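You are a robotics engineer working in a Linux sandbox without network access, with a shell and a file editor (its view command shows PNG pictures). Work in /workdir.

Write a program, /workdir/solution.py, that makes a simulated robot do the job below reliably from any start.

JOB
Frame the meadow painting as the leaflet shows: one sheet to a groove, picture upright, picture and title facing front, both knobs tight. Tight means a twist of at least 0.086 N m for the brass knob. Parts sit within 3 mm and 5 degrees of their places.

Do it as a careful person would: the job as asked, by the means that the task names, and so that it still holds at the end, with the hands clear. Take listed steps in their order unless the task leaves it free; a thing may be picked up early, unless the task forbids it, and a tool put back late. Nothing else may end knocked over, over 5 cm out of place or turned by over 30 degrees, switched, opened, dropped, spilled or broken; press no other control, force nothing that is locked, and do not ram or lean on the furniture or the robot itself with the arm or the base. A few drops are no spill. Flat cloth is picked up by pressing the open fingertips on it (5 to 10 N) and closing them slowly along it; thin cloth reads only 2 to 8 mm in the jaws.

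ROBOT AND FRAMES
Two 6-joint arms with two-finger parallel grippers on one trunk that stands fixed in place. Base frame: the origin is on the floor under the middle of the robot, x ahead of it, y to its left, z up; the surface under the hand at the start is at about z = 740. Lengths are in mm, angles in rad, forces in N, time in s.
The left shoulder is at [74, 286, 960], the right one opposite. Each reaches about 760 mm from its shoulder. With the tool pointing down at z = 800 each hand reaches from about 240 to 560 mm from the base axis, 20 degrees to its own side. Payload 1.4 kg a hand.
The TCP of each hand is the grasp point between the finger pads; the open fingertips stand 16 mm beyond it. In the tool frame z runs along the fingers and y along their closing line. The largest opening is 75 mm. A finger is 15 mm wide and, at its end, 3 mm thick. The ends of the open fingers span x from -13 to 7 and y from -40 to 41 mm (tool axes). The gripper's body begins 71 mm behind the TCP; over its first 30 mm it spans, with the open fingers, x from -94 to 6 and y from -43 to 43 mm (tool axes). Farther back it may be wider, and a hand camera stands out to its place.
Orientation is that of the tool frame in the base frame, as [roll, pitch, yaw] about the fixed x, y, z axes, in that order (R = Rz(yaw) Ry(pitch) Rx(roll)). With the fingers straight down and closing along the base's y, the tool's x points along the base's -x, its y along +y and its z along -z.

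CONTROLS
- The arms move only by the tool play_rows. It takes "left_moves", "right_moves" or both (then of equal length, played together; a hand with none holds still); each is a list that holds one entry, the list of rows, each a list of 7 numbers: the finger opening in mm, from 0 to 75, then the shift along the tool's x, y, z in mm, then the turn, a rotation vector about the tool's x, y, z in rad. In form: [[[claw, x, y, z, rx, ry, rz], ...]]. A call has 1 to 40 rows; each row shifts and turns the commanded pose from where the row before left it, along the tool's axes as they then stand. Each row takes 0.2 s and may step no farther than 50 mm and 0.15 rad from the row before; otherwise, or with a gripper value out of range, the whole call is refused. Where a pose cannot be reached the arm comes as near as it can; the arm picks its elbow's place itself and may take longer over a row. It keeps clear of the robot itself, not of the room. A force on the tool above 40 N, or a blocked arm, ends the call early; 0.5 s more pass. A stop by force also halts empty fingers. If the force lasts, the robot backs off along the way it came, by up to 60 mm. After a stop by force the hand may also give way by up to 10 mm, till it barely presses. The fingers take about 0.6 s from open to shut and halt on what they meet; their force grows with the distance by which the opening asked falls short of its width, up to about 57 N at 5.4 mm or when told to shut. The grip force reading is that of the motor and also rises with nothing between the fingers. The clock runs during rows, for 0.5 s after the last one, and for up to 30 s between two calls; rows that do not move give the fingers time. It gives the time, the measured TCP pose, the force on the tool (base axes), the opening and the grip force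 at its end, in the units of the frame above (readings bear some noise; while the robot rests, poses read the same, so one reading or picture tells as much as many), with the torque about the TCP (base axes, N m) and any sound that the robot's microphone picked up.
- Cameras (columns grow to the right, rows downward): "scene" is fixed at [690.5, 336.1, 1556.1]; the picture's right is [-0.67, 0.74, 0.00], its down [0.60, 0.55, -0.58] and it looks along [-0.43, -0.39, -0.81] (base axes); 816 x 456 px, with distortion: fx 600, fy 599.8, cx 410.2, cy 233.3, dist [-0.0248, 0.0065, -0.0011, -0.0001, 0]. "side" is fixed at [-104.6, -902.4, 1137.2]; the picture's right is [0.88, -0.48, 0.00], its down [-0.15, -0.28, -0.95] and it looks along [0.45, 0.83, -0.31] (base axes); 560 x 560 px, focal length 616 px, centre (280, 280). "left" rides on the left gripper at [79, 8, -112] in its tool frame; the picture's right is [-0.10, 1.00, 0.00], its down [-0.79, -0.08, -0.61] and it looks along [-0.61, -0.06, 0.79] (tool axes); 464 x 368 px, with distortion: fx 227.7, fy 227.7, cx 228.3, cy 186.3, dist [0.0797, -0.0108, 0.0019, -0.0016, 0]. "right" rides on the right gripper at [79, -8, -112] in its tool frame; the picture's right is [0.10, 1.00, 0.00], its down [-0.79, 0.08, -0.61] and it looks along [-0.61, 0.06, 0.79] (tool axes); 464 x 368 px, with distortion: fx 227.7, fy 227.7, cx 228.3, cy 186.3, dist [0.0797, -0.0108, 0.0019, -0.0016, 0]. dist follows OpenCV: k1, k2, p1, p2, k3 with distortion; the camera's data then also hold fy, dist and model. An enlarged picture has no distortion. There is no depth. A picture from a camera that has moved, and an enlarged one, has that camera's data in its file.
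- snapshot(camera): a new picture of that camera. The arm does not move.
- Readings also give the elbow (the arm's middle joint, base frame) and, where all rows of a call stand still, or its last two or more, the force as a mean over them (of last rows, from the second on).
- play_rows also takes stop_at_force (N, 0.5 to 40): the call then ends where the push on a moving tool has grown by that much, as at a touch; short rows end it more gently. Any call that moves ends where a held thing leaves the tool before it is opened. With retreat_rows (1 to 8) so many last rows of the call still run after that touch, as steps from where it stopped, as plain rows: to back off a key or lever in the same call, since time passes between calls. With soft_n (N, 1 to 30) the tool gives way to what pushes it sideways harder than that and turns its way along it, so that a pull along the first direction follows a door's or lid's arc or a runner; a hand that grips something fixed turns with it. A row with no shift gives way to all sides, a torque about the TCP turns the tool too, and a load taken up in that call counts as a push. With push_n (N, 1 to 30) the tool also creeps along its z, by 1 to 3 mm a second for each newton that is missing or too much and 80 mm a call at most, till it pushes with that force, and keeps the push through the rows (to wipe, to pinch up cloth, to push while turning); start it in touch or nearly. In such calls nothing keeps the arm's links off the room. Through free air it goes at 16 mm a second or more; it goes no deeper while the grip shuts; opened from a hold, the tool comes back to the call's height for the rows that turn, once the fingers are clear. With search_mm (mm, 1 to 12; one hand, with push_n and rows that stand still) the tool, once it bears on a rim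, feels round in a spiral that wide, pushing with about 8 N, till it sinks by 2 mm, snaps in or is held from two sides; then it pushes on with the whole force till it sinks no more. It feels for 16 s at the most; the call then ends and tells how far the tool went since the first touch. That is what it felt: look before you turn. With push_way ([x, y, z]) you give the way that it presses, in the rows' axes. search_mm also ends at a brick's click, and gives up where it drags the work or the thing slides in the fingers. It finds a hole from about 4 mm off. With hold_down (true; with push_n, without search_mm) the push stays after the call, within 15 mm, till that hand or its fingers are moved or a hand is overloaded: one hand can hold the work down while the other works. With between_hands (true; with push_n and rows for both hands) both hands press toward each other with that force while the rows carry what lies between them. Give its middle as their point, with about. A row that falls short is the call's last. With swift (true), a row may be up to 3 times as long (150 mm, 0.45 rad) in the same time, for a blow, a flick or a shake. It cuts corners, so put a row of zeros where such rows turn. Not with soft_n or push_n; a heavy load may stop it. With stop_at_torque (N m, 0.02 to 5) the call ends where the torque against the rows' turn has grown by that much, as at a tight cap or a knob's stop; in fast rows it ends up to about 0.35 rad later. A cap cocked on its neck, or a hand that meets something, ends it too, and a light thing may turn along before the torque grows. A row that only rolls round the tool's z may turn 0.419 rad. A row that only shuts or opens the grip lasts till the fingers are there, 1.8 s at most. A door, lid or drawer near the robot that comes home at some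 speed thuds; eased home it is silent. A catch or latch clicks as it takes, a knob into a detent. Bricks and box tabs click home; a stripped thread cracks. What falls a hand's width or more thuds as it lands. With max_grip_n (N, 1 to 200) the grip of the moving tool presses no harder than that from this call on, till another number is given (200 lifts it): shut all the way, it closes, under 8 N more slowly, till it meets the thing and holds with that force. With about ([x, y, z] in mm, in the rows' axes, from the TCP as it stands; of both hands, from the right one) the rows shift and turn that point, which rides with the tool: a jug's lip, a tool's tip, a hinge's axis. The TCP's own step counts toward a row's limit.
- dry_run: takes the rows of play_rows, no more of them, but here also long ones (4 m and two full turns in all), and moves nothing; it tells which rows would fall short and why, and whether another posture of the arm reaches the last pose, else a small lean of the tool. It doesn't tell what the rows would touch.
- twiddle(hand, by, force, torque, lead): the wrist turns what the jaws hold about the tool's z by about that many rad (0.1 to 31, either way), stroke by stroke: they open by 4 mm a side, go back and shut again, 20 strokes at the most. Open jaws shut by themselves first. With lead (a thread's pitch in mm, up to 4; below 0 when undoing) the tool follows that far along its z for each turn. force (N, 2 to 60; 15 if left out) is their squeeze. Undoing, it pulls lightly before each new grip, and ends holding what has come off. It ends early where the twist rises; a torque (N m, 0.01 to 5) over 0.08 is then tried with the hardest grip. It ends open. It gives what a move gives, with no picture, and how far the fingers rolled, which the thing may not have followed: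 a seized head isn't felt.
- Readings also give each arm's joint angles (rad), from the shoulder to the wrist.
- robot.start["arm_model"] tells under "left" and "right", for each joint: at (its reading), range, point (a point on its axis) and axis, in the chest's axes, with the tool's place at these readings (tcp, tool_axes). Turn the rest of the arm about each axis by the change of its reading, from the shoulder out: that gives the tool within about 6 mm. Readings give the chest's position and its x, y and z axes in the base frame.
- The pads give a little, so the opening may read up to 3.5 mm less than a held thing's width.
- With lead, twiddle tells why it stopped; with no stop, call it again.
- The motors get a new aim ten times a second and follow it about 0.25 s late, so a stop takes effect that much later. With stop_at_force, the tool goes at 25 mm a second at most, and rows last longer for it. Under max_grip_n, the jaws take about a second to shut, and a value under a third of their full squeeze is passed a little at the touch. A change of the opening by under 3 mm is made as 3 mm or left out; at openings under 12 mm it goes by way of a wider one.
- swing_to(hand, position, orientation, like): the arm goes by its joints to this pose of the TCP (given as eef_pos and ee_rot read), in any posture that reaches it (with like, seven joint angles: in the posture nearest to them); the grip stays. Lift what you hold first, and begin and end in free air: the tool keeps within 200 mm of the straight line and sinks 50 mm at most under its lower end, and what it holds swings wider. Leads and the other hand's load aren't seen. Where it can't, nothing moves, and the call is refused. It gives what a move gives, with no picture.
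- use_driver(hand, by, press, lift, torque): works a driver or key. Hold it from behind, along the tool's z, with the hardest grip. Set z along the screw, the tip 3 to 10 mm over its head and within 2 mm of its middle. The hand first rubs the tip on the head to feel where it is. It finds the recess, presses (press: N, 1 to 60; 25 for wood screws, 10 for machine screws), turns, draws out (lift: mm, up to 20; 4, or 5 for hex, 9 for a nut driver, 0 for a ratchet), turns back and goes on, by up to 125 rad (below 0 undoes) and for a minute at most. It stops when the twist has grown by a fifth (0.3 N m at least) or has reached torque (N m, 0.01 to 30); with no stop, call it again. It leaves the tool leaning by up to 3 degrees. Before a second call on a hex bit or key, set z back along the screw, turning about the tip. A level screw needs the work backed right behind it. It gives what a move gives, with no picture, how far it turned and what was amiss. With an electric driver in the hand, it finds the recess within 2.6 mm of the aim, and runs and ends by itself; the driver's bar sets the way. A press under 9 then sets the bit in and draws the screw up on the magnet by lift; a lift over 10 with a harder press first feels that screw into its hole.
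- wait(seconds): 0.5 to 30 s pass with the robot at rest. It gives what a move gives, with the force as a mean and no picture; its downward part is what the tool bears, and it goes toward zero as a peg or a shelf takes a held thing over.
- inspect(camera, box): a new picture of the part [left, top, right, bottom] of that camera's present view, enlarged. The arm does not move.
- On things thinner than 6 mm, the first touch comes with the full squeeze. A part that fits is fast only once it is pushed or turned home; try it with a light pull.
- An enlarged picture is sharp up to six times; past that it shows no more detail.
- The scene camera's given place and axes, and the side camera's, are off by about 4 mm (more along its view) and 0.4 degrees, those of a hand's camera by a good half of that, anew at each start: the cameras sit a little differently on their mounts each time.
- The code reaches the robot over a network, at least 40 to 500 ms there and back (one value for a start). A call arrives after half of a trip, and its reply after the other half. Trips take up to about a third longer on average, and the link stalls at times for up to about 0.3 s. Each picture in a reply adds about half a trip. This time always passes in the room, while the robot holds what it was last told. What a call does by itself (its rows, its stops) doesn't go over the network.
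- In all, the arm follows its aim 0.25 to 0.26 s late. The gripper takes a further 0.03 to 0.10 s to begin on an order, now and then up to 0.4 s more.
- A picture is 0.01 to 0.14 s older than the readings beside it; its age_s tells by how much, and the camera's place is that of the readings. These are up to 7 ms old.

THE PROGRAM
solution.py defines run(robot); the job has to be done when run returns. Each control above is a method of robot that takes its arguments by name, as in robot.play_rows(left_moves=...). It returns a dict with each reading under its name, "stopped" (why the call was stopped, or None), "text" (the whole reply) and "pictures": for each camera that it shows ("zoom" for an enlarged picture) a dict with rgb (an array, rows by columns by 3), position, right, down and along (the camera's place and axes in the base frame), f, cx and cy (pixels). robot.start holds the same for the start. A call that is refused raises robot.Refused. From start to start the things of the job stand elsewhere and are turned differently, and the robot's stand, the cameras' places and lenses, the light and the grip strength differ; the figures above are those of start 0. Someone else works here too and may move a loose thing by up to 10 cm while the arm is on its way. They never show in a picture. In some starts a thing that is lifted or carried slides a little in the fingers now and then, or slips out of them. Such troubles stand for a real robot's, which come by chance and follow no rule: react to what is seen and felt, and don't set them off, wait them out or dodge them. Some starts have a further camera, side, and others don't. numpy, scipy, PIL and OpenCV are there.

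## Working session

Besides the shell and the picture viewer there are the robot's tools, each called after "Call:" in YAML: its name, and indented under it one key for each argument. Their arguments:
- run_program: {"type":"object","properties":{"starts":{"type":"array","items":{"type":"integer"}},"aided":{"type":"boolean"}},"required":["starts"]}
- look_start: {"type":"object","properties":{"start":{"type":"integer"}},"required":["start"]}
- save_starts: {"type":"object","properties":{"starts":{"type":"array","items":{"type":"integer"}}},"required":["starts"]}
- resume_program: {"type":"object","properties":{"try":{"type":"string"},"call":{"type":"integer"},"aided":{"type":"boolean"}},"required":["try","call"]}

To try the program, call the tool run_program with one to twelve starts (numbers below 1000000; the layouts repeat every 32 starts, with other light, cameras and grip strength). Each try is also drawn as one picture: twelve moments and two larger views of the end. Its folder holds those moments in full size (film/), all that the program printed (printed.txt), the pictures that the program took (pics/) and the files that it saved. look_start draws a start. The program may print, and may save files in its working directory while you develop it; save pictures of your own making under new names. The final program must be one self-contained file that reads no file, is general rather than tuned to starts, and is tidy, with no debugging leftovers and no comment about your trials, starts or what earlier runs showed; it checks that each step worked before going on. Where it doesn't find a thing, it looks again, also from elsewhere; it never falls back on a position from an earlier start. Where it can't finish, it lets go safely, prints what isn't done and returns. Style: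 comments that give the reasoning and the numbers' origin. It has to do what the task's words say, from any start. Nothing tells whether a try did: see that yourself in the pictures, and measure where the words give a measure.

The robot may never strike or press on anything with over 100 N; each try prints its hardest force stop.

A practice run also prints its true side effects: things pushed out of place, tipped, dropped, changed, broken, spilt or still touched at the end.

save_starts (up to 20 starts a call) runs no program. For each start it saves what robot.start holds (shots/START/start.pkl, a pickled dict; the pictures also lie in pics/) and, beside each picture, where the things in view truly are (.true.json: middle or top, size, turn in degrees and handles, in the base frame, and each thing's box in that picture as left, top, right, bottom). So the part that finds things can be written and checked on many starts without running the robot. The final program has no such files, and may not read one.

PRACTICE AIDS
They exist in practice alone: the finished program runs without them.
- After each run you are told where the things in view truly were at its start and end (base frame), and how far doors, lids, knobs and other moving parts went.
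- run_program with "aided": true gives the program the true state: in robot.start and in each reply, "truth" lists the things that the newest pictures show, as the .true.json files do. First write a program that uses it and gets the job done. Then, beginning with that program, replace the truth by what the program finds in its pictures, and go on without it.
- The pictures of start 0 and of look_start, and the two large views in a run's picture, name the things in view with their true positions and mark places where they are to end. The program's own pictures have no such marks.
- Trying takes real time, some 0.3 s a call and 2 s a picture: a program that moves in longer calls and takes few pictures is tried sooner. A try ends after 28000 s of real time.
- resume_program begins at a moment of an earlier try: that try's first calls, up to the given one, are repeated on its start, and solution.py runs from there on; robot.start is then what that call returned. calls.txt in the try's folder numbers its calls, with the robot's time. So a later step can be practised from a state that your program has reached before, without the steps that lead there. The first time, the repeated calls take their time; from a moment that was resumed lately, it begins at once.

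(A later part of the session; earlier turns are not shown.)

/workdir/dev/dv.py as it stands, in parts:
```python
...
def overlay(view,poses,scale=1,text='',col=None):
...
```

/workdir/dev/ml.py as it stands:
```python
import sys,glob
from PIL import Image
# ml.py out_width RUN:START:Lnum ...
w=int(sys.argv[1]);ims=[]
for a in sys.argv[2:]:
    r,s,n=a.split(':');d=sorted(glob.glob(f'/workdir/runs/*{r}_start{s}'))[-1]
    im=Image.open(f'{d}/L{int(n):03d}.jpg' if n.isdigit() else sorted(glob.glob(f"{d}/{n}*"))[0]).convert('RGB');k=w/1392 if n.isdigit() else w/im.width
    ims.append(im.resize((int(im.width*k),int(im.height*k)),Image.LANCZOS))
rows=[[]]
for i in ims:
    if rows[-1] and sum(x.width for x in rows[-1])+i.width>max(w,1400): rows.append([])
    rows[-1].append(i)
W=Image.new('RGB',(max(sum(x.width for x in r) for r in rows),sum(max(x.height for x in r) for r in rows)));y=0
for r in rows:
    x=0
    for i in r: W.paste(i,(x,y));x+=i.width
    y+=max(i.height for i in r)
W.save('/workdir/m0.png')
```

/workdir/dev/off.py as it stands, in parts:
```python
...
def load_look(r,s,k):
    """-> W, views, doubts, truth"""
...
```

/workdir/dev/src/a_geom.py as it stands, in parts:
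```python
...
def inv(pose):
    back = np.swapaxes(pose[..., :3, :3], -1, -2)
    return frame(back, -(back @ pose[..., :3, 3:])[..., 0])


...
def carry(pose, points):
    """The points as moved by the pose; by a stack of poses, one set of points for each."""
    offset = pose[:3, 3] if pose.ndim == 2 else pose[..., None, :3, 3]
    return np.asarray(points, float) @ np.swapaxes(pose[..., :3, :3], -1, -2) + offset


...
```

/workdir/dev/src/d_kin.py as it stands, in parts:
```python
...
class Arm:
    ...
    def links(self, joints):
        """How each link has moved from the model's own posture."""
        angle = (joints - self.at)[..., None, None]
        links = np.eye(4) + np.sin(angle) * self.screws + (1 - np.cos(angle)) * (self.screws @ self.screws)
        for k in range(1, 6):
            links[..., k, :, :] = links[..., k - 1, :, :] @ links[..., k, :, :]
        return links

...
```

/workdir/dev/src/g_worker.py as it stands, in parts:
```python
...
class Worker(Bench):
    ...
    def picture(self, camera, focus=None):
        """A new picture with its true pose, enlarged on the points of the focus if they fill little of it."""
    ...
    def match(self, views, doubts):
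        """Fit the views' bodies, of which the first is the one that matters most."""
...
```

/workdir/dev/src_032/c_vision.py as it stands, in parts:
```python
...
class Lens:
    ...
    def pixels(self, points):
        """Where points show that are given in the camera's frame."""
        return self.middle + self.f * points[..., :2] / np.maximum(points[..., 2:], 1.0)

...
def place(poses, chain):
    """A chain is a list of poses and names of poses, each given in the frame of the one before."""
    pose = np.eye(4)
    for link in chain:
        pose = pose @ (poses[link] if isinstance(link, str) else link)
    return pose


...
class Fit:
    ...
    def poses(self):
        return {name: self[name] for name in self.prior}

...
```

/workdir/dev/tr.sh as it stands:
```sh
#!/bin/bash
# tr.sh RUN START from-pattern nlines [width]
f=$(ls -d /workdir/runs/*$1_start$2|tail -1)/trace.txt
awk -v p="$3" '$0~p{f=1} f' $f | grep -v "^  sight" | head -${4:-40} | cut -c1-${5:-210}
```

```bash
cd /workdir; sed -n 104,138p dev/src/i_job.py; sed -n '/^class Fit/,$p' dev/src/c_vision.py; cat dev/src/c_wscan.py
```

```text
    # Fitting -----------------------------------------------------------------

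    def site(self, name, side=0):
        """The foot's pose. For what goes on the uprights, it is turned and shifted as their tops are, or one side's."""
        foot, seat = self.pose("foot"), SEATS[name]
        if not seat[2, 3]:
            return foot
        side = np.sign(seat[1, 3]) or side
        tops = np.array([carry(self.poses[post], (0, 0, seat[2, 3] + DEPTHS[name])) for post in POSTS])
        middle, across = (1 - side, 1 + side) @ tops / 2, np.arctan2(*(tops[1] - tops[0])[:2]) / DEG
        return foot @ level(*middle[:2], 0, -across) @ shift(-FRAME_X, -side * POST_Y)

    def framework(self, name, doubt):
        """This doubt about a part, and the doubts about the foot and the other wooden parts on it."""
        for post in set(POSTS) & set(self.things("foot")):
            # Left alone an upright settles, so what was last seen of its tilt only counts in part.
            self.poses[post] = blend(SEATS[post], self.poses[post], 0.6)
        others = [part for part in self.things("foot") if part in PLAY and part != name]
        return {name: doubt, "foot": lying(1.2, 0.4), **{part: PLAY[part] for part in others}}

    def measure(self, arm, name):
        """Fit the held part and the frame. The free hand looks from new sides till no direction is left in doubt."""
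        observer, doubts = self.other(arm), self.framework(name, self.slide(name))
        spots, views, known, fit = carry(self.pose(name), SPOTS[name]), [], np.zeros((1, 3, 3)), None

        def promise(camera, lens):
            return self.view(camera, lens, list(doubts), [lens.pose]).insight(self.all_poses(), name, spots)

        def shoot(camera):
            picture = self.picture(camera, around(spots, 26))
            # The observer may move on, so each of its pictures has an error of its own.
            eye = [picture.pose, f"picture {len(views)}"] if camera == observer.hand else None
            views.append(self.view(camera, picture, list(doubts), eye))

class Fit:
    """Finds the free poses at which the views' bodies lie on the pictures' edges.

    `free` gives for each such pose the square root of its covariance, so that
    the unknowns z count in standard deviations and |z|^2 is their prior.
    """

    def __init__(self, poses, free, views):
        self.prior, self.views = poses, views
        self.free = {name: root[:, np.abs(root).any(axis=0)] for name, root in free.items()}
        ends = np.cumsum([0] + [root.shape[1] for root in self.free.values()])
        self.slots = {name: slice(a, b) for name, a, b in zip(self.free, ends, ends[1:])}
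        self.z = np.zeros(ends[-1])
        self.covariance = np.eye(ends[-1])
        self.bodies = list(dict.fromkeys(name for view in views for name in view.bodies))
        self.count, self.total = dict.fromkeys(self.bodies, 0), dict.fromkeys(self.bodies, 0)  # points found and sought

    def __getitem__(self, name):
        return self.prior[name] @ twist(self.free[name] @ self.z[self.slots[name]]) if name in self.free else self.prior[name]

    def poses(self):
        return {name: self[name] for name in self.prior}

    def rates(self, view, spacing):
        """Trace a view; how the pixels of its points move with z."""
        poses = self.poses()
        view.trace(poses, spacing)
        pixels = view.project(poses)
        rates = np.zeros((len(pixels), 2, len(self.z)))
        links = {link for chain in (view.camera, *(chain for _, chain in view.bodies.values()))
                 for link in chain if isinstance(link, str)}
        for name in links & set(self.free):
            for k, column in enumerate(self.free[name].T, self.slots[name].start):
                rates[..., k] = (view.project({**poses, name: poses[name] @ twist(1e-3 * column)}) - pixels) / 1e-3
        return rates

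    def search(self, views, names, samples=3000):
        """Anneal a swarm of guesses for these bodies, from the doubt that is left down to about two pixels."""
        random, root, voters = np.random.default_rng(0), np.linalg.cholesky(self.covariance), []
        for view in views:
            rates = self.rates(view, 5) @ root
            # A small body gets as many votes as a large one.
            shares = sum((view.names == name) / max(view.weights[view.names == name].sum(), 1) for name in names)
            pick = random.random(len(rates)) < view.weights * shares * 300 / len(names) / len(views)
            voters.append((view.picture, view.picture.pixels(view.seen[pick]), np.arctan2(*view.normals[pick].T[::-1]), rates[pick]))
        rates = np.concatenate([rates for *_, rates in voters])
        if len(rates) < 6:
            return
        _, sizes, modes = np.linalg.svd(rates.reshape(-1, len(self.z)) / np.sqrt(len(rates)), full_matrices=False)
        # Only the ways of moving that show in these pictures are tried.
        sizes, modes = sizes[:max(1, np.sum(sizes > 0.2))], modes[:max(1, np.sum(sizes > 0.2))]

        def scores(swarm, width):
            near = [picture.nearness(*(pixels[:, k] + swarm @ (modes @ moves[:, k].T) for k in (0, 1)), angles, width)
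                    for picture, pixels, angles, moves in voters]
            return np.concatenate(near, axis=1).mean(axis=1) - 0.004 * (swarm ** 2).sum(axis=1)

        swarm = 1.2 * random.standard_normal((3 * samples, len(sizes))) * (np.arange(3 * samples) > 0)[:, None]
        width = max(2.0, sizes[0] / 7)
        for left in range(int(np.log(width / 1.5) / np.log(1.45)) + 2, -1, -1):
            ranked = swarm[np.argsort(-scores(swarm, width))]
            # Guesses that are nearly alike count once, so that rival solutions stay alive.
            cells = np.round(ranked[:samples // 2] * sizes / (2 * width))
            best = ranked[np.sort(np.unique(cells, axis=0, return_index=True)[1])[:8 + 8 * left]]
            stride = np.minimum(0.6, width / np.maximum(sizes, 1e-6))
            noise = random.standard_normal((samples, len(sizes))) * stride * random.uniform(0.2, 1.2, (samples, 1))
            swarm = np.r_[best, best[random.integers(len(best), size=samples)] + noise]
            width = max(1.5, width / 1.45)
        self.z = self.z + root @ (best[0] @ modes)

    def refine(self, views, names, reaches=(3, 2, 1.5, 1.2)):
        """Robust Gauss-Newton steps on the distances from these bodies' points to the nearest edges."""
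        for reach in reaches:
            rate = np.concatenate([np.einsum("nkd,nk->nd", self.rates(view, 6), view.normals) for view in views])
            offset, worth = np.concatenate([view.match(reach) for view in views], axis=1)
            bodies, step = np.concatenate([view.names for view in views]), np.zeros(len(self.z))
            trust = EDGE_TRUST * worth * np.concatenate([view.weights for view in views]) * np.isin(bodies, names)
            for _ in range(6):
                weight = trust / (1 + ((offset - rate @ step) / (0.5 * reach)) ** 2) ** 2
                information = np.eye(len(step)) + rate.T @ (rate * weight[:, None])
                step = np.linalg.solve(information, rate.T @ (weight * offset) - self.z)
            self.z = self.z + step
        self.covariance = np.linalg.inv(information)
        for name in names:
            self.count[name] = int(lies_on(offset - rate @ step, worth)[bodies == name].sum())
            self.total[name] = int((bodies == name).sum())
        return self

    def solve(self, last=None):
        """Take in the views one by one. The body `last` is only sought after that, in all of them at once."""
        first = [name for name in self.bodies if name != last]
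        for k, view in enumerate(self.views if first else ()):
            self.search([view], first)
            if last or view is not self.views[-1]:
                self.refine(self.views[:k + 1], first, (3, 1.5))
        if last:
            self.search(self.views, [last])
        return self.refine(self.views, self.bodies)

    def support(self, *names):
        """The share of these bodies' edge points that were found."""
        return sum(self.count[name] for name in names) / max(1, sum(self.total[name] for name in names))

    def score(self):
        """Each body earns up to 60 for the share of its edges that were found."""
        return sum(self.support(name) * min(count, 60) for name, count in self.count.items()) - 0.1 * self.z @ self.z

    def sees(self, *names):
        """Whether bodies are there. On floor boards, up to six in ten of a small one's points find some edge by chance."""
        return sum(self.count[name] for name in names) >= 15 and self.support(*names) > (0.55 if names[0] in FAINT else 0.7)

    def misses(self, *names, share=0.45):
        """Whether bodies should show and do not."""
        return sum(self.total[name] for name in names) >= 15 and self.support(*names) < share

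    def root(self, name):
        """Square root of the covariance that is left for a free pose."""
        slot = self.slots[name]
        return self.free[name] @ np.linalg.cholesky(self.covariance[slot, slot])


# ---------------------------------------------------------------------------
# Seeking a body that may be anywhere
# ---------------------------------------------------------------------------

SIGHTS = unit(np.random.default_rng(0).standard_normal((400, 3)))  # about 10 degrees apart


@functools.lru_cache(maxsize=None)
def sketches(shape, count=72):
    """For each of the sights, points spread over the edges that show from there, and those edges' directions."""
    random, found = np.random.default_rng(0), []
    for sight in SIGHTS:
        eye = shape.corners.mean(axis=0) + 700 * sight
        edges = shape.outline(eye)
        ways = edges[:, 1] - edges[:, 0]
        ends = np.r_[0, np.linalg.norm(np.cross(ways, sight), axis=1).cumsum()]
        part, edge = np.modf(np.interp(np.linspace(0, ends[-1], 6 * count + 2)[1:-1], ends, np.arange(len(ends))))
        points, ways = edges[edge.astype(int), 0] + part[:, None] * ways[edge.astype(int)], ways[edge.astype(int)]
        shown = np.r_[np.flatnonzero(~shape.hides(points, eye)), 0]
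        pick = random.permutation(shown[np.linspace(0, len(shown) - 1, count, endpoint=False).astype(int)])
        found.append(np.r_[points[pick], unit(ways[pick])])
    return np.array(found, np.float32).reshape(len(SIGHTS), 2, count, 3)


@functools.lru_cache(maxsize=None)
def rests(shape):
    """The poses in which a body lies still on level ground, with its middle over the origin."""
    hull, middle, found = ConvexHull(shape.corners), (shape.corners.min(axis=0) + shape.corners.max(axis=0)) / 2, []
    for plane in np.unique(hull.equations.round(3), axis=0):
        down = unit(plane[:3] + 1e-6)
        pose = frame(rot(unit(np.cross(down, -Z)) * np.arccos(-down[2]))) @ shift(*-middle)
        corners = carry(pose, shape.corners)
        base = corners[corners[:, 2] < corners[:, 2].min() + 0.1, :2]
        # It tips over if its middle is not well above that face, or is high above a small one.
        if ConvexHull(base, qhull_options="QJ").equations[:, 2].max() < 0.2 * corners[:, 2].min():
            found.append(shift(z=-corners[:, 2].min()) @ pose)
    return np.array(found)


def leanings(shape):
    """The poses in which a body lies with one end or side up on the board, the foot or the like."""
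    poses = np.array([turn(axis, angle) @ pose for axis in (X, Y) for angle in (-14, 14) for pose in rests(shape)])
    poses[:, :3, 3] -= carry(poses, [shape.corners.mean(axis=0)])[:, 0] * (1, 1, 0)
    poses[:, 2, 3] -= carry(poses, shape.corners)[..., 2].min(axis=1)
    return poses


def likeness(picture, shape, poses, blur, count=None):
    """For each pose, the share of the body's edges that have one of the picture's within about `blur` mm."""
    if len(poses) > 4000:
        return np.concatenate([likeness(picture, shape, part, blur, count)
                               for part in np.array_split(poses, len(poses) // 3000 + 1)])
    seen = (inv(picture.pose) @ poses).astype(np.float32)
    middles = carry(seen, [shape.corners.mean(axis=0)])
    sketch = sketches(shape)[((-middles @ seen[:, :3, :3])[:, 0] @ SIGHTS.T).argmax(axis=1), :, :count]
    turned = np.ascontiguousarray(np.moveaxis(sketch @ np.swapaxes(seen[:, None, :3, :3], -1, -2), (1, 3), (0, 1)))
    (x, y, z), (dx, dy, dz) = turned[0] + seen[:, :3, 3].T[..., None], turned[1]
    z = np.maximum(z, 1)
    u, v = (w / z * float(picture.f) + float(middle) for w, middle in zip((x, y), picture.middle))
    width = np.maximum(blur * picture.f / np.maximum(middles[..., 2], 1), 1.2).astype(np.float32)
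    return picture.nearness(u, v, np.arctan2(x * dz - z * dx, z * dy - y * dz), width).mean(axis=1)


def scan(pictures, shape, guesses, step, keep=4):
    """The most likely places of a body, best first, from guesses about `step` mm apart. It is kept at their heights."""
    def ranked(poses, *how):
        return poses[np.argsort(-sum(likeness(picture, shape, poses, *how) for picture in pictures))]

    def busy(picture):
        """Most guesses lie on the bare table, with no edge anywhere near their middles."""
        seen = carry(inv(picture.pose), guesses[:, :3, :3] @ middle + guesses[:, :3, 3])
        u, v = np.clip(picture.pixels(seen) + 1.5, 0, picture.size + 1).astype(int).T
        return picture.distances.min(axis=0)[v, u] < np.minimum((2 + radius / 5) * picture.f / seen[:, 2], 250)

    random, middle = np.random.default_rng(0), shape.corners.mean(axis=0)
    radius = np.linalg.norm(shape.corners - middle, axis=1).max()
    poses = guesses[np.any([busy(picture) for picture in pictures], axis=0)]
    if not len(poses):
        return []
    poses = ranked(poses, 0.7 * step, 20)[:6000]
    for blur, rivals in zip(step * np.array([0.7, 0.5, 0.35, 0.22, 0.14]), (150, 80, 40, 20, keep)):
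        poses = ranked(poses, blur)
        # Guesses that are nearly alike count once, so that rival solutions stay alive.
        marks, best = carry(poses, middle + radius * np.eye(3)).reshape(-1, 9), []
        left = np.arange(len(poses))
        while len(left) and len(best) < rivals:
            best.append(poses[left[0]])
            left = left[np.abs(marks[left] - marks[left[0]]).max(axis=1) > 1.5 * step]
        poses = np.repeat(best, 6000 // len(best), axis=0)
        noise = random.standard_normal((len(poses), 3)) * blur * random.uniform(0, 1.2, (len(poses), 1))
        pivots = carry(poses, [middle])[:, 0]
        turns = rot(noise[:, 2:] * Z / radius * 1.5)
        poses = frame(turns, pivots + noise * (1, 1, 0) - np.einsum("nij,nj->ni", turns, pivots)) @ poses
    return best
```

```bash
cd /workdir; dev/tr.sh 031 2 "STATE bottom rail" 52 175 | grep -v "settle\|above"; dev/tr.sh 040 8 "STATE title block call 876" 90 150 | grep -v "^  above"
```

```text
STATE bottom rail call 208 cpu82
take right bottom rail tool[4 -23 21 -119 -119 16] c208
  L020 ri bottom:279/0.95 bottom[-0.6 -0.3 -0.6 -0.5 0.2 -0.1]
  width 31.60 of 34.50 52.20 [-0.4 0 -0.5 0 0 0]
set_down right bottom rail  c218
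park left c218
  L021 ri bottom:120/0.65 bottom[2.2 1.7 -3.7 -5.2 0.3 1.1]
let_go right bottom rail  c225
take left bottom rail tool[0 -6 24 -110 110 30] c227
park right c227
  L022 le bottom:122/0.59 bottom[-0.3 -0.8 -4.3 -0.2 1.2 -1.0]
TROUBLE Trouble: the left hand missed the bottom rail. c235
withdraw left c235
retreat left c235
withdraw right c237
retreat right c237
locate bottom rail c238
    rival 211/0.75 s45.0 [358.0 78.0 750 45.0 20 -127.0]
    rival 208/0.74 s44.4 [358.0 77.0 750 16.0 -37.0 45.0]
    rival 187/0.71 s41.3 [359.0 76.0 750 16.0 -37.0 45.0]
    rival 193/0.73 s43.5 [359.0 76.0 750 16.0 -37.0 45.0]
    rival 126/0.48 s28.7 [365.0 69.0 749.0 45.0 22.0 -131.0]
    rival 276/0.84 s50.2 [357.0 77.0 750 45.0 19.0 -127.0]
    rival 255/0.88 s52.9 [358.0 77.0 750 16.0 -38.0 44.0]
    rival 256/0.89 s53.1 [358.0 77.0 750 15.0 -38.0 44.0]
    rival 256/0.89 s53.1 [358.0 77.0 750 16.0 -38.0 44.0]
  confirm bottom rail True [350 72.0 746.0 1.0 1.0 -133.0] -> [356.  75. 754.] h47 lean40 truth ([340.0, 78.0, 754.0], 47.0, 39) None c242
  L023 confirm bottom:256/0.89 bottom[-0.1 1.0 0.5 -1.2 -0.8 -0.5]
STATE bottom rail call 242 cpu89
take left bottom rail tool[4 27 21 -119 -119 16] c242
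  L024 le bottom:215/0.94 bottom[-0.9 -0.6 -0.3 0.1 1.3 0.1]
  width 31.60 of 34.50 51.60 [-0.6 0 -0.9 0 0.1 0]
set_down left bottom rail  c250
  L025 le bottom:55/0.48 bottom[0.5 -2.7 -3.4 2.5 -0.1 -0.2]
let_go left bottom rail  c254
take right bottom rail tool[0 6 24 110 110 -30] c256
park left c256
  L026 ri bottom:111/0.55 bottom[1.6 -0.4 -3.7 -0.3 1.4 1.5]
TROUBLE Trouble: the right hand missed the bottom rail. c264
withdraw left c264
retreat left c264
withdraw right c265
STATE title block call 876 cpu182
take right title block tool[-8 0 18 0 135 0] c876
  L085 ri title:276/0.95 title[0.3 0.7 0.1 0.1 0.2 0]
  settle 1.50 [0.3 -0.3 -0.7] trim [0 0 0] c880
  settle 1.00 [0.6 0.1 1.0] trim [1.7 -0.5 -0.8] c883
  width 67.00 of 68.00 54.80 [-0.8 0 -0.5 0 -0.1 0]
fit_part right title block c885
park left c885
  L086 ri+le+le title:454/0.86 foot:460/0.92 u1:68/0.89 u2:207/0.87 bottom:194/0.96 title[-0.7 0.5 0.1 -0.3 0.4 0.2] foot[0.3 -0.6 0 0 0 -0.1]
    at title [-1.5 1.6 22.5 -0.2 0.4 0.5] err[-0.4 -0.3 0.5] tilt0/0 c891
insert right title block  c891
  settle 0.70 [0 0 0.7] trim [0.9 -0.7 -2.5] c895
  L087 ri+le title:394/0.90 foot:230/0.80 u1:42/0.79 u2:143/0.91 bottom:91/0.93 title[0.2 0.1 0 0 -0.2 -0.1] foot[-0.3 -0.1 0 0 0 0]
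  L088 ri+le+le title:535/0.89 foot:358/0.81 u1:41/0.79 u2:161/0.91 bottom:124/0.87 title[0.2 0.1 0 0 -0.2 -0.1] foot[-0.7 -0.1 0 0 0 0]
    at title [0.7 -0.1 10.4 0.3 -0.1 0.1] err[-0.7 -0.4 0.4] tilt0/0 c899
wiggle right title block  2.50 c900
wiggle right title block  5 c901
  L089 ri+le+le title:502/0.85 foot:426/0.86 u1:57/0.86 u2:144/0.94 bottom:166/0.86 title[-0.2 0.1 0.1 0 0.2 0] foot[-0.5 -0.2 0 0 0 0.1]
    at title [1.1 0.2 8.3 0 0.3 0.5] err[0.8 0.1 0.3] tilt0/0 c906
TROUBLE Trouble: the title block did not go in. c906
withdraw left c906
retreat left c906
withdraw right c907
retreat right c907
STATE title block call 908 cpu190
fit_part right title block c908
  L090 ri+le+le title:551/0.89 foot:481/0.90 u1:61/0.74 u2:142/0.94 bottom:147/0.92 title[0.3 0 -0.1 0 -0.2 0] foot[0.2 0.1 0 0 0 0]
  L091 ri+le+le+le title:608/0.90 foot:526/0.91 u1:91/0.81 u2:253/0.84 bottom:198/0.85 title[0.1 0 0 0 0 0] foot[0.2 -0.3 0 0 0 0]
    at title [-1.2 -2.9 16.1 -0.4 0.4 0] err[0.8 0.5 0.1] tilt1/1 c915
insert right title block  c915
  settle 0.70 [-0.6 -0.2 -0.2] trim [0.7 0.2 -0.8] c918
  L092 ri+le+le title:677/0.90 foot:346/0.85 u1:21/0.54 u2:150/0.90 bottom:183/0.89 title[0.2 -0.1 0 0 -0.1 -0.1] foot[0 -0.6 0 0 0 -0.1]
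  L093 ri+le+le+le title:783/0.89 foot:469/0.86 u1:30/0.77 u2:171/0.90 bottom:203/0.87 title[0.2 -0.1 0 0 -0.1 -0.1] foot[0 -0.4 0 0 0 -0.1]
    at title [0.3 0.6 11.4 0.1 0 0] err[-0.1 0.5 0.4] tilt0/0 c924
wiggle right title block  2.50 c925
wiggle right title block  5 c926
  L094 ri+le+le title:477/0.90 foot:283/0.84 u1:14/0.42 u2:131/0.84 bottom:204/0.83 title[0 0 0 0 0 0] foot[0 0.4 0 0 0 0]
  L095 ri+le+le+le title:625/0.92 foot:422/0.84 u1:19/0.56 u2:157/0.79 bottom:246/0.84 title[0.1 0 0 0 -0.1 0] foot[0.2 0.3 0 0 0 0.1]
  L096 ri+le+le+le+le title:688/0.91 foot:445/0.85 u1:32/0.64 u2:269/0.81 bottom:372/0.87 title[0 0 0 0 0.1 0] foot[0.1 0.2 0 0 0 0]
    at title [0.3 1.7 8.4 0.3 0 -0.1] err[0.4 -0.4 0.4] tilt0/0 c935
TROUBLE Trouble: the title block did not go in. c935
withdraw left c935
retreat left c935
withdraw right c936
retreat right c936
STATE title block call 937 cpu208
fit_part right title block c937
  L097 ri+le+le title:613/0.89 foot:389/0.88 u1:54/0.78 u2:137/0.86 bottom:217/0.92 title[0 0 0 0 0 0] foot[0 0.4 0 0 0 -0.1]
  L098 ri+le+le+le title:729/0.90 foot:510/0.88 u1:59/0.80 u2:144/0.79 bottom:252/0.88 title[0.1 0 0 0 -0.1 0] foot[0.1 0.3 0 0 0 -0.1]
    at title [-1.1 -2.2 15.2 -0.4 0.2 0.1] err[0 0.1 0.2] tilt0/1 c944
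insert right title block  c944
  settle 0.70 [0.5 0.3 -0.5] trim [0 0 0] c945
  L099 ri+le+le title:545/0.91 foot:316/0.88 u1:26/0.67 u2:132/0.82 bottom:174/0.91 title[-0.1 0 0 0 0 -0.1] foot[-0.2 0 0 0 0 0.2]
  L100 ri+le+le+le title:735/0.92 foot:455/0.83 u1:33/0.67 u2:155/0.82 bottom:241/0.89 title[-0.1 0 0 0 0.1 -0.1] foot[-0.1 0 0 0 0 0.1]
    at title [-0.3 -0.4 11.9 -0.1 0 -0.2] err[0.3 -0.2 0.9] tilt0/0 c951
wiggle right title block  2.50 c952
wiggle right title block  2 c954
let_go right title block foot 14 c956
  L101 ri+le title:500/0.96 foot:319/0.97 u1:25/0.71 u2:37/0.71 bottom:196/0.87 title[-0.5 -0.3 0.4 0 -0.3 0.1] foot[-0.5 0.3 0 0 0 -0.2]
    sits title [-0.5 -0.3 0.4 0 -0.3 0.1] err[0.1 -0.1 0.4] tilt0/0 c960
finish left c960
withdraw left c960
retreat left c960
park left c961
finish right c962
withdraw right c962
retreat right c962
park right c963
PRINT The painting is framed. c964
END c964 cpu221
```

```bash
cd /workdir; for s in 0 3 5 6 8 9; do echo "== $s"; grep -E "^insert|^wiggle|    at |^let_go|TROUBLE" runs/040_start$s/trace.txt | awk '/^insert/{on=1;last=""} on&&/    at /{last=$0} on&&/^wiggle/{w=w" W"$(NF-1)} on&&(/^let_go/||/TROUBLE/){print substr(last,1,90), w, ($1=="TROUBLE"?"FAIL":"");on=0;w=""}'; done; dev/tr.sh 040 8 "^insert right title block  c891" 14 150; . dev/env; python dev/ml.py 700 040:8:89 040:8:96
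```

```text
== 0
    at u1 [-0.9 0.4 18.1 0 0.2 0.1] err[-1.0 0.7 0.6] tilt0/0 c201  
    at u2 [-0.4 -0.7 18.0 0.7 -0.4 -0.4] err[1.1 -1.2 0.5] tilt1/1 c274  
    at top [-0.1 -0.4 31.4 -0.5 0.2 0.1] err[-0.5 -0.4 0.4] tilt0/0 c563  
    at k1 [-0.1 -0.3 10.6 0.3 -0.1 79.9] err[-1.4 -0.4 0.4] tilt0/0 c589  W2.50 
    at k2 [-0.3 1.0 11.2 -0.3 0.2 79.9] err[0.7 -1.3 0] tilt0/2 c736  
    at title [1.4 0.1 11.0 -0.2 -0.2 0.2] err[0.4 0.1 0] tilt0/1 c1004  W2.50 
== 3
    at u1 [0 0.4 20.3 0 0.5 0] err[0.3 0.8 0.8] tilt0/1 c165  W2.50 
    at u2 [0.1 1.1 18.7 -0.5 -0.7 -0.1] err[0.5 0.4 0.2] tilt1/1 c208  
    at top [-0.4 0.2 31.8 -0.4 0.4 0.2] err[0.6 0.7 0.8] tilt1/0 c579  
    at k1 [-0.5 -0.5 10.7 -0.3 0.4 -0.1] err[0.7 1.0 -0.5] tilt0/1 c608  
    at k2 [-0.5 0.4 10.3 -0.4 0.3 -79.9] err[-0.6 -0.5 0.1] tilt0/1 c791  
    at title [0.6 -1.1 12.1 0.1 0 0] err[-0.4 -0.5 0.1] tilt0/0 c978  W2.50 
== 5
    at u1 [-0.3 0.2 17.9 0 0.4 0.3] err[0.5 0.5 0.4] tilt0/0 c207  
    at u2 [0.6 0.1 18.5 -0.7 -0.9 0] err[-0.4 0 -0.1] tilt1/1 c246  W2.50 
    at top [-0.4 0.2 31.3 -0.4 0.5 -0.3] err[-0.2 -0.3 0.3] tilt1/1 c562  
    at k1 [-0.4 0.9 11.0 -0.3 0.2 -80] err[1.2 -0.9 0.8] tilt0/0 c594  
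    at k2 [0.4 0.3 11.6 0.2 0.1 0] err[-0.2 -0.2 -0.6] tilt0/1 c746  
    at title [0.9 -0.6 11.0 0.2 -0.2 0.3] err[0.9 -1.0 0] tilt0/0 c905  W2.50 
== 6
    at u1 [0.1 0.3 18.5 -0.2 0.1 0.4] err[0.7 -0.6 -0.1] tilt0/0 c161  
    at u2 [0.1 -0.7 17.5 0.4 -0.1 0] err[0.6 -0.8 1.0] tilt0/0 c187  
    at top [0.5 -0.1 31.2 -0.4 0.3 0.5] err[0.7 -0.1 0.2] tilt0/0 c498  
    at k1 [-0.2 -0.2 10.5 0.4 0.1 120.1] err[0.6 -0.3 0.3] tilt0/0 c526  
    at k2 [-1.2 -0.8 5.2 2.0 1.9 80.1] err[1.3 -1.2 0] tilt2/1 c675  W2.50 W5 
    at title [0.1 1.3 9.6 0.1 0.3 0] err[0.1 0 0.6] tilt0/1 c867  W2.50 
== 8
    at u1 [-0.3 -0.4 18.2 0.1 0.2 0.2] err[-0.4 -0.1 0.7] tilt0/0 c146  
    at u2 [-0.6 0.1 19.6 -0.5 -0.7 -0.2] err[-0.7 -0.3 0.1] tilt1/1 c186  W2.50 
    at top [-1.1 -0.5 31.7 -0.9 0.5 -0.2] err[0 -0.1 0.7] tilt1/1 c517  
    at k1 [0.6 -1.0 11.4 0 0.2 0.2] err[-0.3 0.4 -0.8] tilt0/4 c545  
    at k2 [-0.1 -0.2 10.7 -0.3 0.1 39.9] err[-0.4 -0.1 0.5] tilt0/1 c723  
    at title [1.1 0.2 8.3 0 0.3 0.5] err[0.8 0.1 0.3] tilt0/0 c906  W2.50 W5 FAIL
    at title [0.3 1.7 8.4 0.3 0 -0.1] err[0.4 -0.4 0.4] tilt0/0 c935  W2.50 W5 FAIL
    at title [-0.3 -0.4 11.9 -0.1 0 -0.2] err[0.3 -0.2 0.9] tilt0/0 c951  W2.50 W2 
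== 9
    at u1 [0.4 -0.7 20.4 -0.1 0.4 -0.2] err[0.4 -0.3 -0.1] tilt0/0 c154  
    at u2 [-0.1 -0.2 19.2 -0.8 -0.6 -0.2] err[-0.4 -0.5 0.7] tilt1/1 c196  
    at top [0.7 0.1 32.1 -0.2 0.4 -0.1] err[2.4 0.6 0.1] tilt0/0 c609  
    at k1 [-0.3 0.3 12.4 -0.3 0 -80.3] err[0.7 0.7 0.2] tilt0/1 c636  
    at k2 [0.4 0.6 11.5 0.1 0 0] err[0.1 0.6 0.3] tilt0/2 c797  
    at title [-0.5 0.2 10.5 -0.1 0.4 -0.2] err[0.5 -0.1 0.5] tilt0/0 c946  W2.50 
insert right title block  c891
  settle 0.70 [0 0 0.7] trim [0.9 -0.7 -2.5] c895
  L087 ri+le title:394/0.90 foot:230/0.80 u1:42/0.79 u2:143/0.91 bottom:91/0.93 title[0.2 0.1 0 0 -0.2 -0.1] foot[-0.3 -0.1 0 0 0 0]
  L088 ri+le+le title:535/0.89 foot:358/0.81 u1:41/0.79 u2:161/0.91 bottom:124/0.87 title[0.2 0.1 0 0 -0.2 -0.1] foot[-0.7 -0.1 0 0 0 0]
    at title [0.7 -0.1 10.4 0.3 -0.1 0.1] err[-0.7 -0.4 0.4] tilt0/0 c899
  above 8.12
wiggle right title block  2.50 c900
  above 7.42
wiggle right title block  5 c901
  above 7.47
  L089 ri+le+le title:502/0.85 foot:426/0.86 u1:57/0.86 u2:144/0.94 bottom:166/0.86 title[-0.2 0.1 0.1 0 0.2 0] foot[-0.5 -0.2 0 0 0 0.1]
    at title [1.1 0.2 8.3 0 0.3 0.5] err[0.8 0.1 0.3] tilt0/0 c906
  above 8.26
TROUBLE Trouble: the title block did not go in. c906
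```

View /workdir/m0.png

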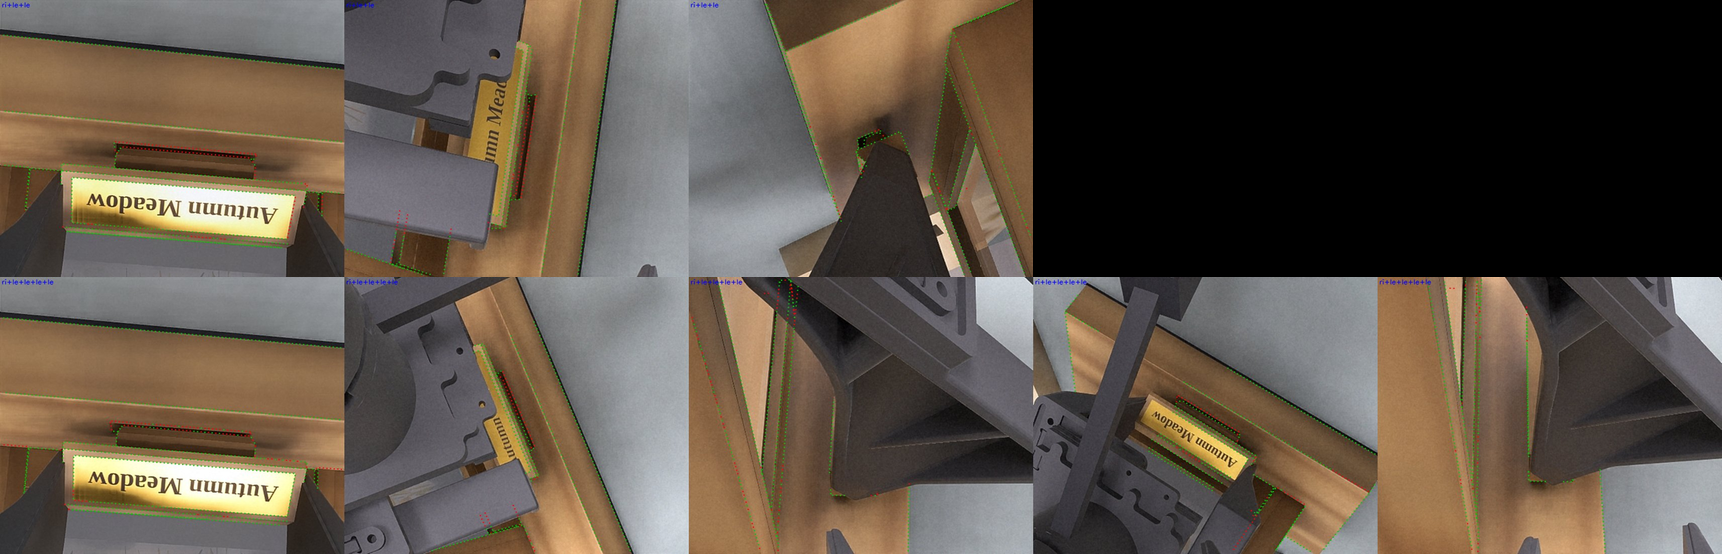

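```bash
cd /workdir; . dev/env; grep -h "sits title" runs/03*/trace.txt runs/04*/trace.txt | cut -c1-90; grep -h "sits u[12]" runs/040*/trace.txt | cut -c1-60; grep -n "def title_shape" -A14 dev/src/b_shapes.py; grep -n "def foot_shape" -A12 dev/src/b_shapes.py; grep -n "def tenon" -A14 dev/src/*.py;  grep -n "def strain" -B1 -A12 dev/src/d_kin.py; cat > /tmp/t3.py <<'E'
exec(open('dev/off.py').read())
ims=[]
for k in (89,96,101):
    W,views,doubts,now=load_look('040',8,k);f=W.match(views,doubts)
    v=views[0];im=overlay(v,f.poses(),3,'');c=v.picture.pixels(carry(inv(place(f.poses(),v.camera)),carry(place(f.poses(),W.links('title block')),[(-4,0,-6)])))[0]*3
    x,y=c.astype(int);raw=cv2.resize(v.picture.rgb,None,fx=3,fy=3,interpolation=cv2.INTER_CUBIC);raw=(255*(raw/255.)**.6).astype(np.uint8)
    ims.append(np.hstack([raw[y-110:y+110,x-350:x+350],im[y-110:y+110,x-350:x+350]]))
cv2.imwrite('m0.png',np.vstack(ims)[...,::-1])
E
python /tmp/t3.py
```

```text
    sits title [-0.4 0 0.4 0 -0.3 0.1] err[0.6 0.7 0.4] tilt0/0 c1005
    sits title [-1.1 0 0.6 0 -0.7 -0.5] err[-0.1 -0.5 0.6] tilt1/0 c1000
    sits title [0 0.1 0.2 0 -0.4 0] err[0 0 0.2] tilt0/0 c1042
    sits title [-0.7 -0.3 0.4 0 -0.3 0] err[-0.7 -0.6 0.4] tilt0/0 c977
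    sits title [-1.1 -0.4 -1.4 0 -2.9 -0.2] err[0.7 0 -1.4] tilt3/0 c1035
    sits title [-0.4 -0.1 0.4 -0.1 -0.6 -0.4] err[0.6 -0.2 0.4] tilt1/0 c1148
    sits title [-0.6 -0.1 0.5 0.1 -0.3 -0.2] err[-0.5 -0.2 0.5] tilt0/0 c998
    sits title [-0.6 0.3 0.5 0 -0.4 -0.5] err[0.3 0.2 0.5] tilt0/0 c1015
    sits title [-0.7 0 0.5 0 -0.3 0.2] err[0.3 0.5 0.5] tilt0/0 c991
    sits title [-0.8 0 0.5 0 0 -0.2] err[0.2 -0.4 0.5] tilt0/0 c916
    sits title [-0.6 0.1 0.6 0 -0.7 0] err[-0.6 -0.3 0.6] tilt1/0 c877
    sits title [-0.5 -0.3 0.4 0 -0.3 0.1] err[0.1 -0.1 0.4] tilt0/0 c960
    sits title [-1.0 -0.3 0.6 0.1 -0.3 -0.6] err[0 -0.5 0.6] tilt0/0 c954
    sits u1 [0.2 -0.1 0.4 0.1 -0.1 0.2] err[-1.3 -0.1 -0.1] 
    sits u2 [-0.2 0 0.4 0 0 -0.4] err[1.2 -0.9 0.9] tilt0/0 
    sits u1 [0.2 -0.2 0.5 -0.1 0 0] err[0.7 0.3 1.0] tilt0/0
    sits u2 [-0.1 0 0.4 0 0 0.2] err[0.7 0.2 0.9] tilt0/0 c2
    sits u1 [0.1 0.1 0.3 0 0.1 0.2] err[0.5 0.3 -0.2] tilt0/
    sits u2 [-0.1 0.2 0.3 -0.1 -0.1 -0.1] err[-0.2 -1.1 0.8]
    sits u1 [0 0.1 0.6 0.1 -0.1 -0.1] err[0.2 -0.1 0.1] tilt
    sits u2 [-0.1 0.1 0.4 0 0 0] err[0.8 -0.2 0.9] tilt0/0 c
    sits u1 [0.1 0 0.2 0.1 -0.1 0.1] err[-0.5 0.2 -0.3] tilt
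    sits u2 [-0.2 0.1 0.7 0 0 0] err[-0.1 -0.1 1.2] tilt0/0 
    sits u1 [0.2 0.1 0.5 0 0.2 -0.1] err[0.9 -0.5 0] tilt0/0
    sits u2 [-0.3 -0.1 0.4 0 -0.2 0.1] err[0.2 -0.6 0.9] til
73:def title_shape():
74-    """Origin on the shoulder above the tenon; the plate is on the sloping face."""
75-    section, ys = [(-8, 0), (8, 0), (8, 16), (0, 16), (-8, 2)], span(0, 68)
76-    shape = Shape().profile(section, ys).solid([(x, y, z) for x, z in section for y in ys])
77-    low, high = (-7.5, 3.5), (-1.1, 14.8)
78-    shape.line(*[(x, y, z) for (x, z), y in ((low, -31), (low, 31), (high, 31), (high, -31), (low, -31))])
79-    return shape.tenon(4, 20, TITLE_TENON)
80-
81-
82-def knob_shape():
83-    """Origin under the middle: a knurled collar with a ball on it."""
84-    return Shape().rod(0, 0, (1.5, 10), 8.9).ring(0, 0, 10, 8.9).ball((0, 0, 15.3), 6.3)
85-
86-
87-def sheet_shape(side=0.0, end=0.0, window=False):
24:def foot_shape():
25-    shape = Shape().box(span(0, 96), span(0, 190), (-20, 0))
26-    for side in (-1, 1):
27-        shape.rim(span(FRAME_X, 22.8), span(side * POST_Y, 12.8), 0)
28-    return shape.rim(span(FRAME_X, 10.8), span(0, 60.8), 0).rim(span(-29, 8.8), span(0, 40.8), 0)
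29-
30-
31-def board_shape():
32-    shape = Shape().box(span(0, 190), span(0, 260), (-20.7, 0))
33-    return shape.rim(span(0, 8.8), span(85, 40.8), 0).rim(span(45, 10.8), span(-65, 60.8), 0)
34-
35-
36-def rack_shape():
dev/src/a_geom.py:158:    def tenon(self, x, y, depth):
dev/src/a_geom.py-159-        """A tenon of these half widths under the origin. Its last 2.8 mm taper by 1.3 mm, from a bend that hardly shows."""
dev/src/a_geom.py-160-        ribs = [[(a * x, b * y, 0), (a * x, b * y, 2.8 - depth), (a * (x - 1.3), b * (y - 1.3), -depth)]
dev/src/a_geom.py-161-                for a, b in itertools.product((-1, 1), repeat=2)]
dev/src/a_geom.py-162-        for rib in ribs:
dev/src/a_geom.py-163-            self.line(*rib)
dev/src/a_geom.py-164-        return self.solid(np.concatenate(ribs)).rim((-x, x), (-y, y), 0).rim((1.3 - x, x - 1.3), (1.3 - y, y - 1.3), -depth)
dev/src/a_geom.py-165-
dev/src/a_geom.py-166-    def profile(self, outline, ys):
dev/src/a_geom.py-167-        """Edges of an outline in x and z that is drawn out along y."""
dev/src/a_geom.py-168-        for y in ys:
dev/src/a_geom.py-169-            self.line(*[(x, y, z) for x, z in outline + outline[:1]])
dev/src/a_geom.py-170-        for x, z in outline:
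dev/src/a_geom.py-171-            self.line((x, ys[0], z), (x, ys[1], z))
dev/src/a_geom.py-172-        return self
149-
150:    def strain(self, point, force):
151-        """How far the joints have to be commanded past their present angles for that point of the tool to exert a force."""
152-        moves = carry(self.forward(self.joints + 1e-3 * np.eye(6)), [point])[:, 0] - carry(self.forward(self.joints), point)
153-        return moves @ force / STIFFNESS  # mm for a thousandth of a radian are metres for a radian
154-
155-    def balls(self, joints, tool_balls):
156-        """Middles, for each posture, and radii of the balls on the links and on the tool."""
157-        links = self.stand(self.flaws) @ self.links(joints + self.bend(joints, self.flaws))
158-        limbs = np.stack([links[:, k, :3, :3] @ middle + links[:, k, :3, 3] for k, middle, _ in self.limbs], axis=1)
159-        middles = np.concatenate([limbs, carry(self.slack @ links[:, 5] @ self.tool, tool_balls[:, :3])], axis=1)
160-        return middles, np.r_[[radius for _, _, radius in self.limbs], tool_balls[:, 3]]
```

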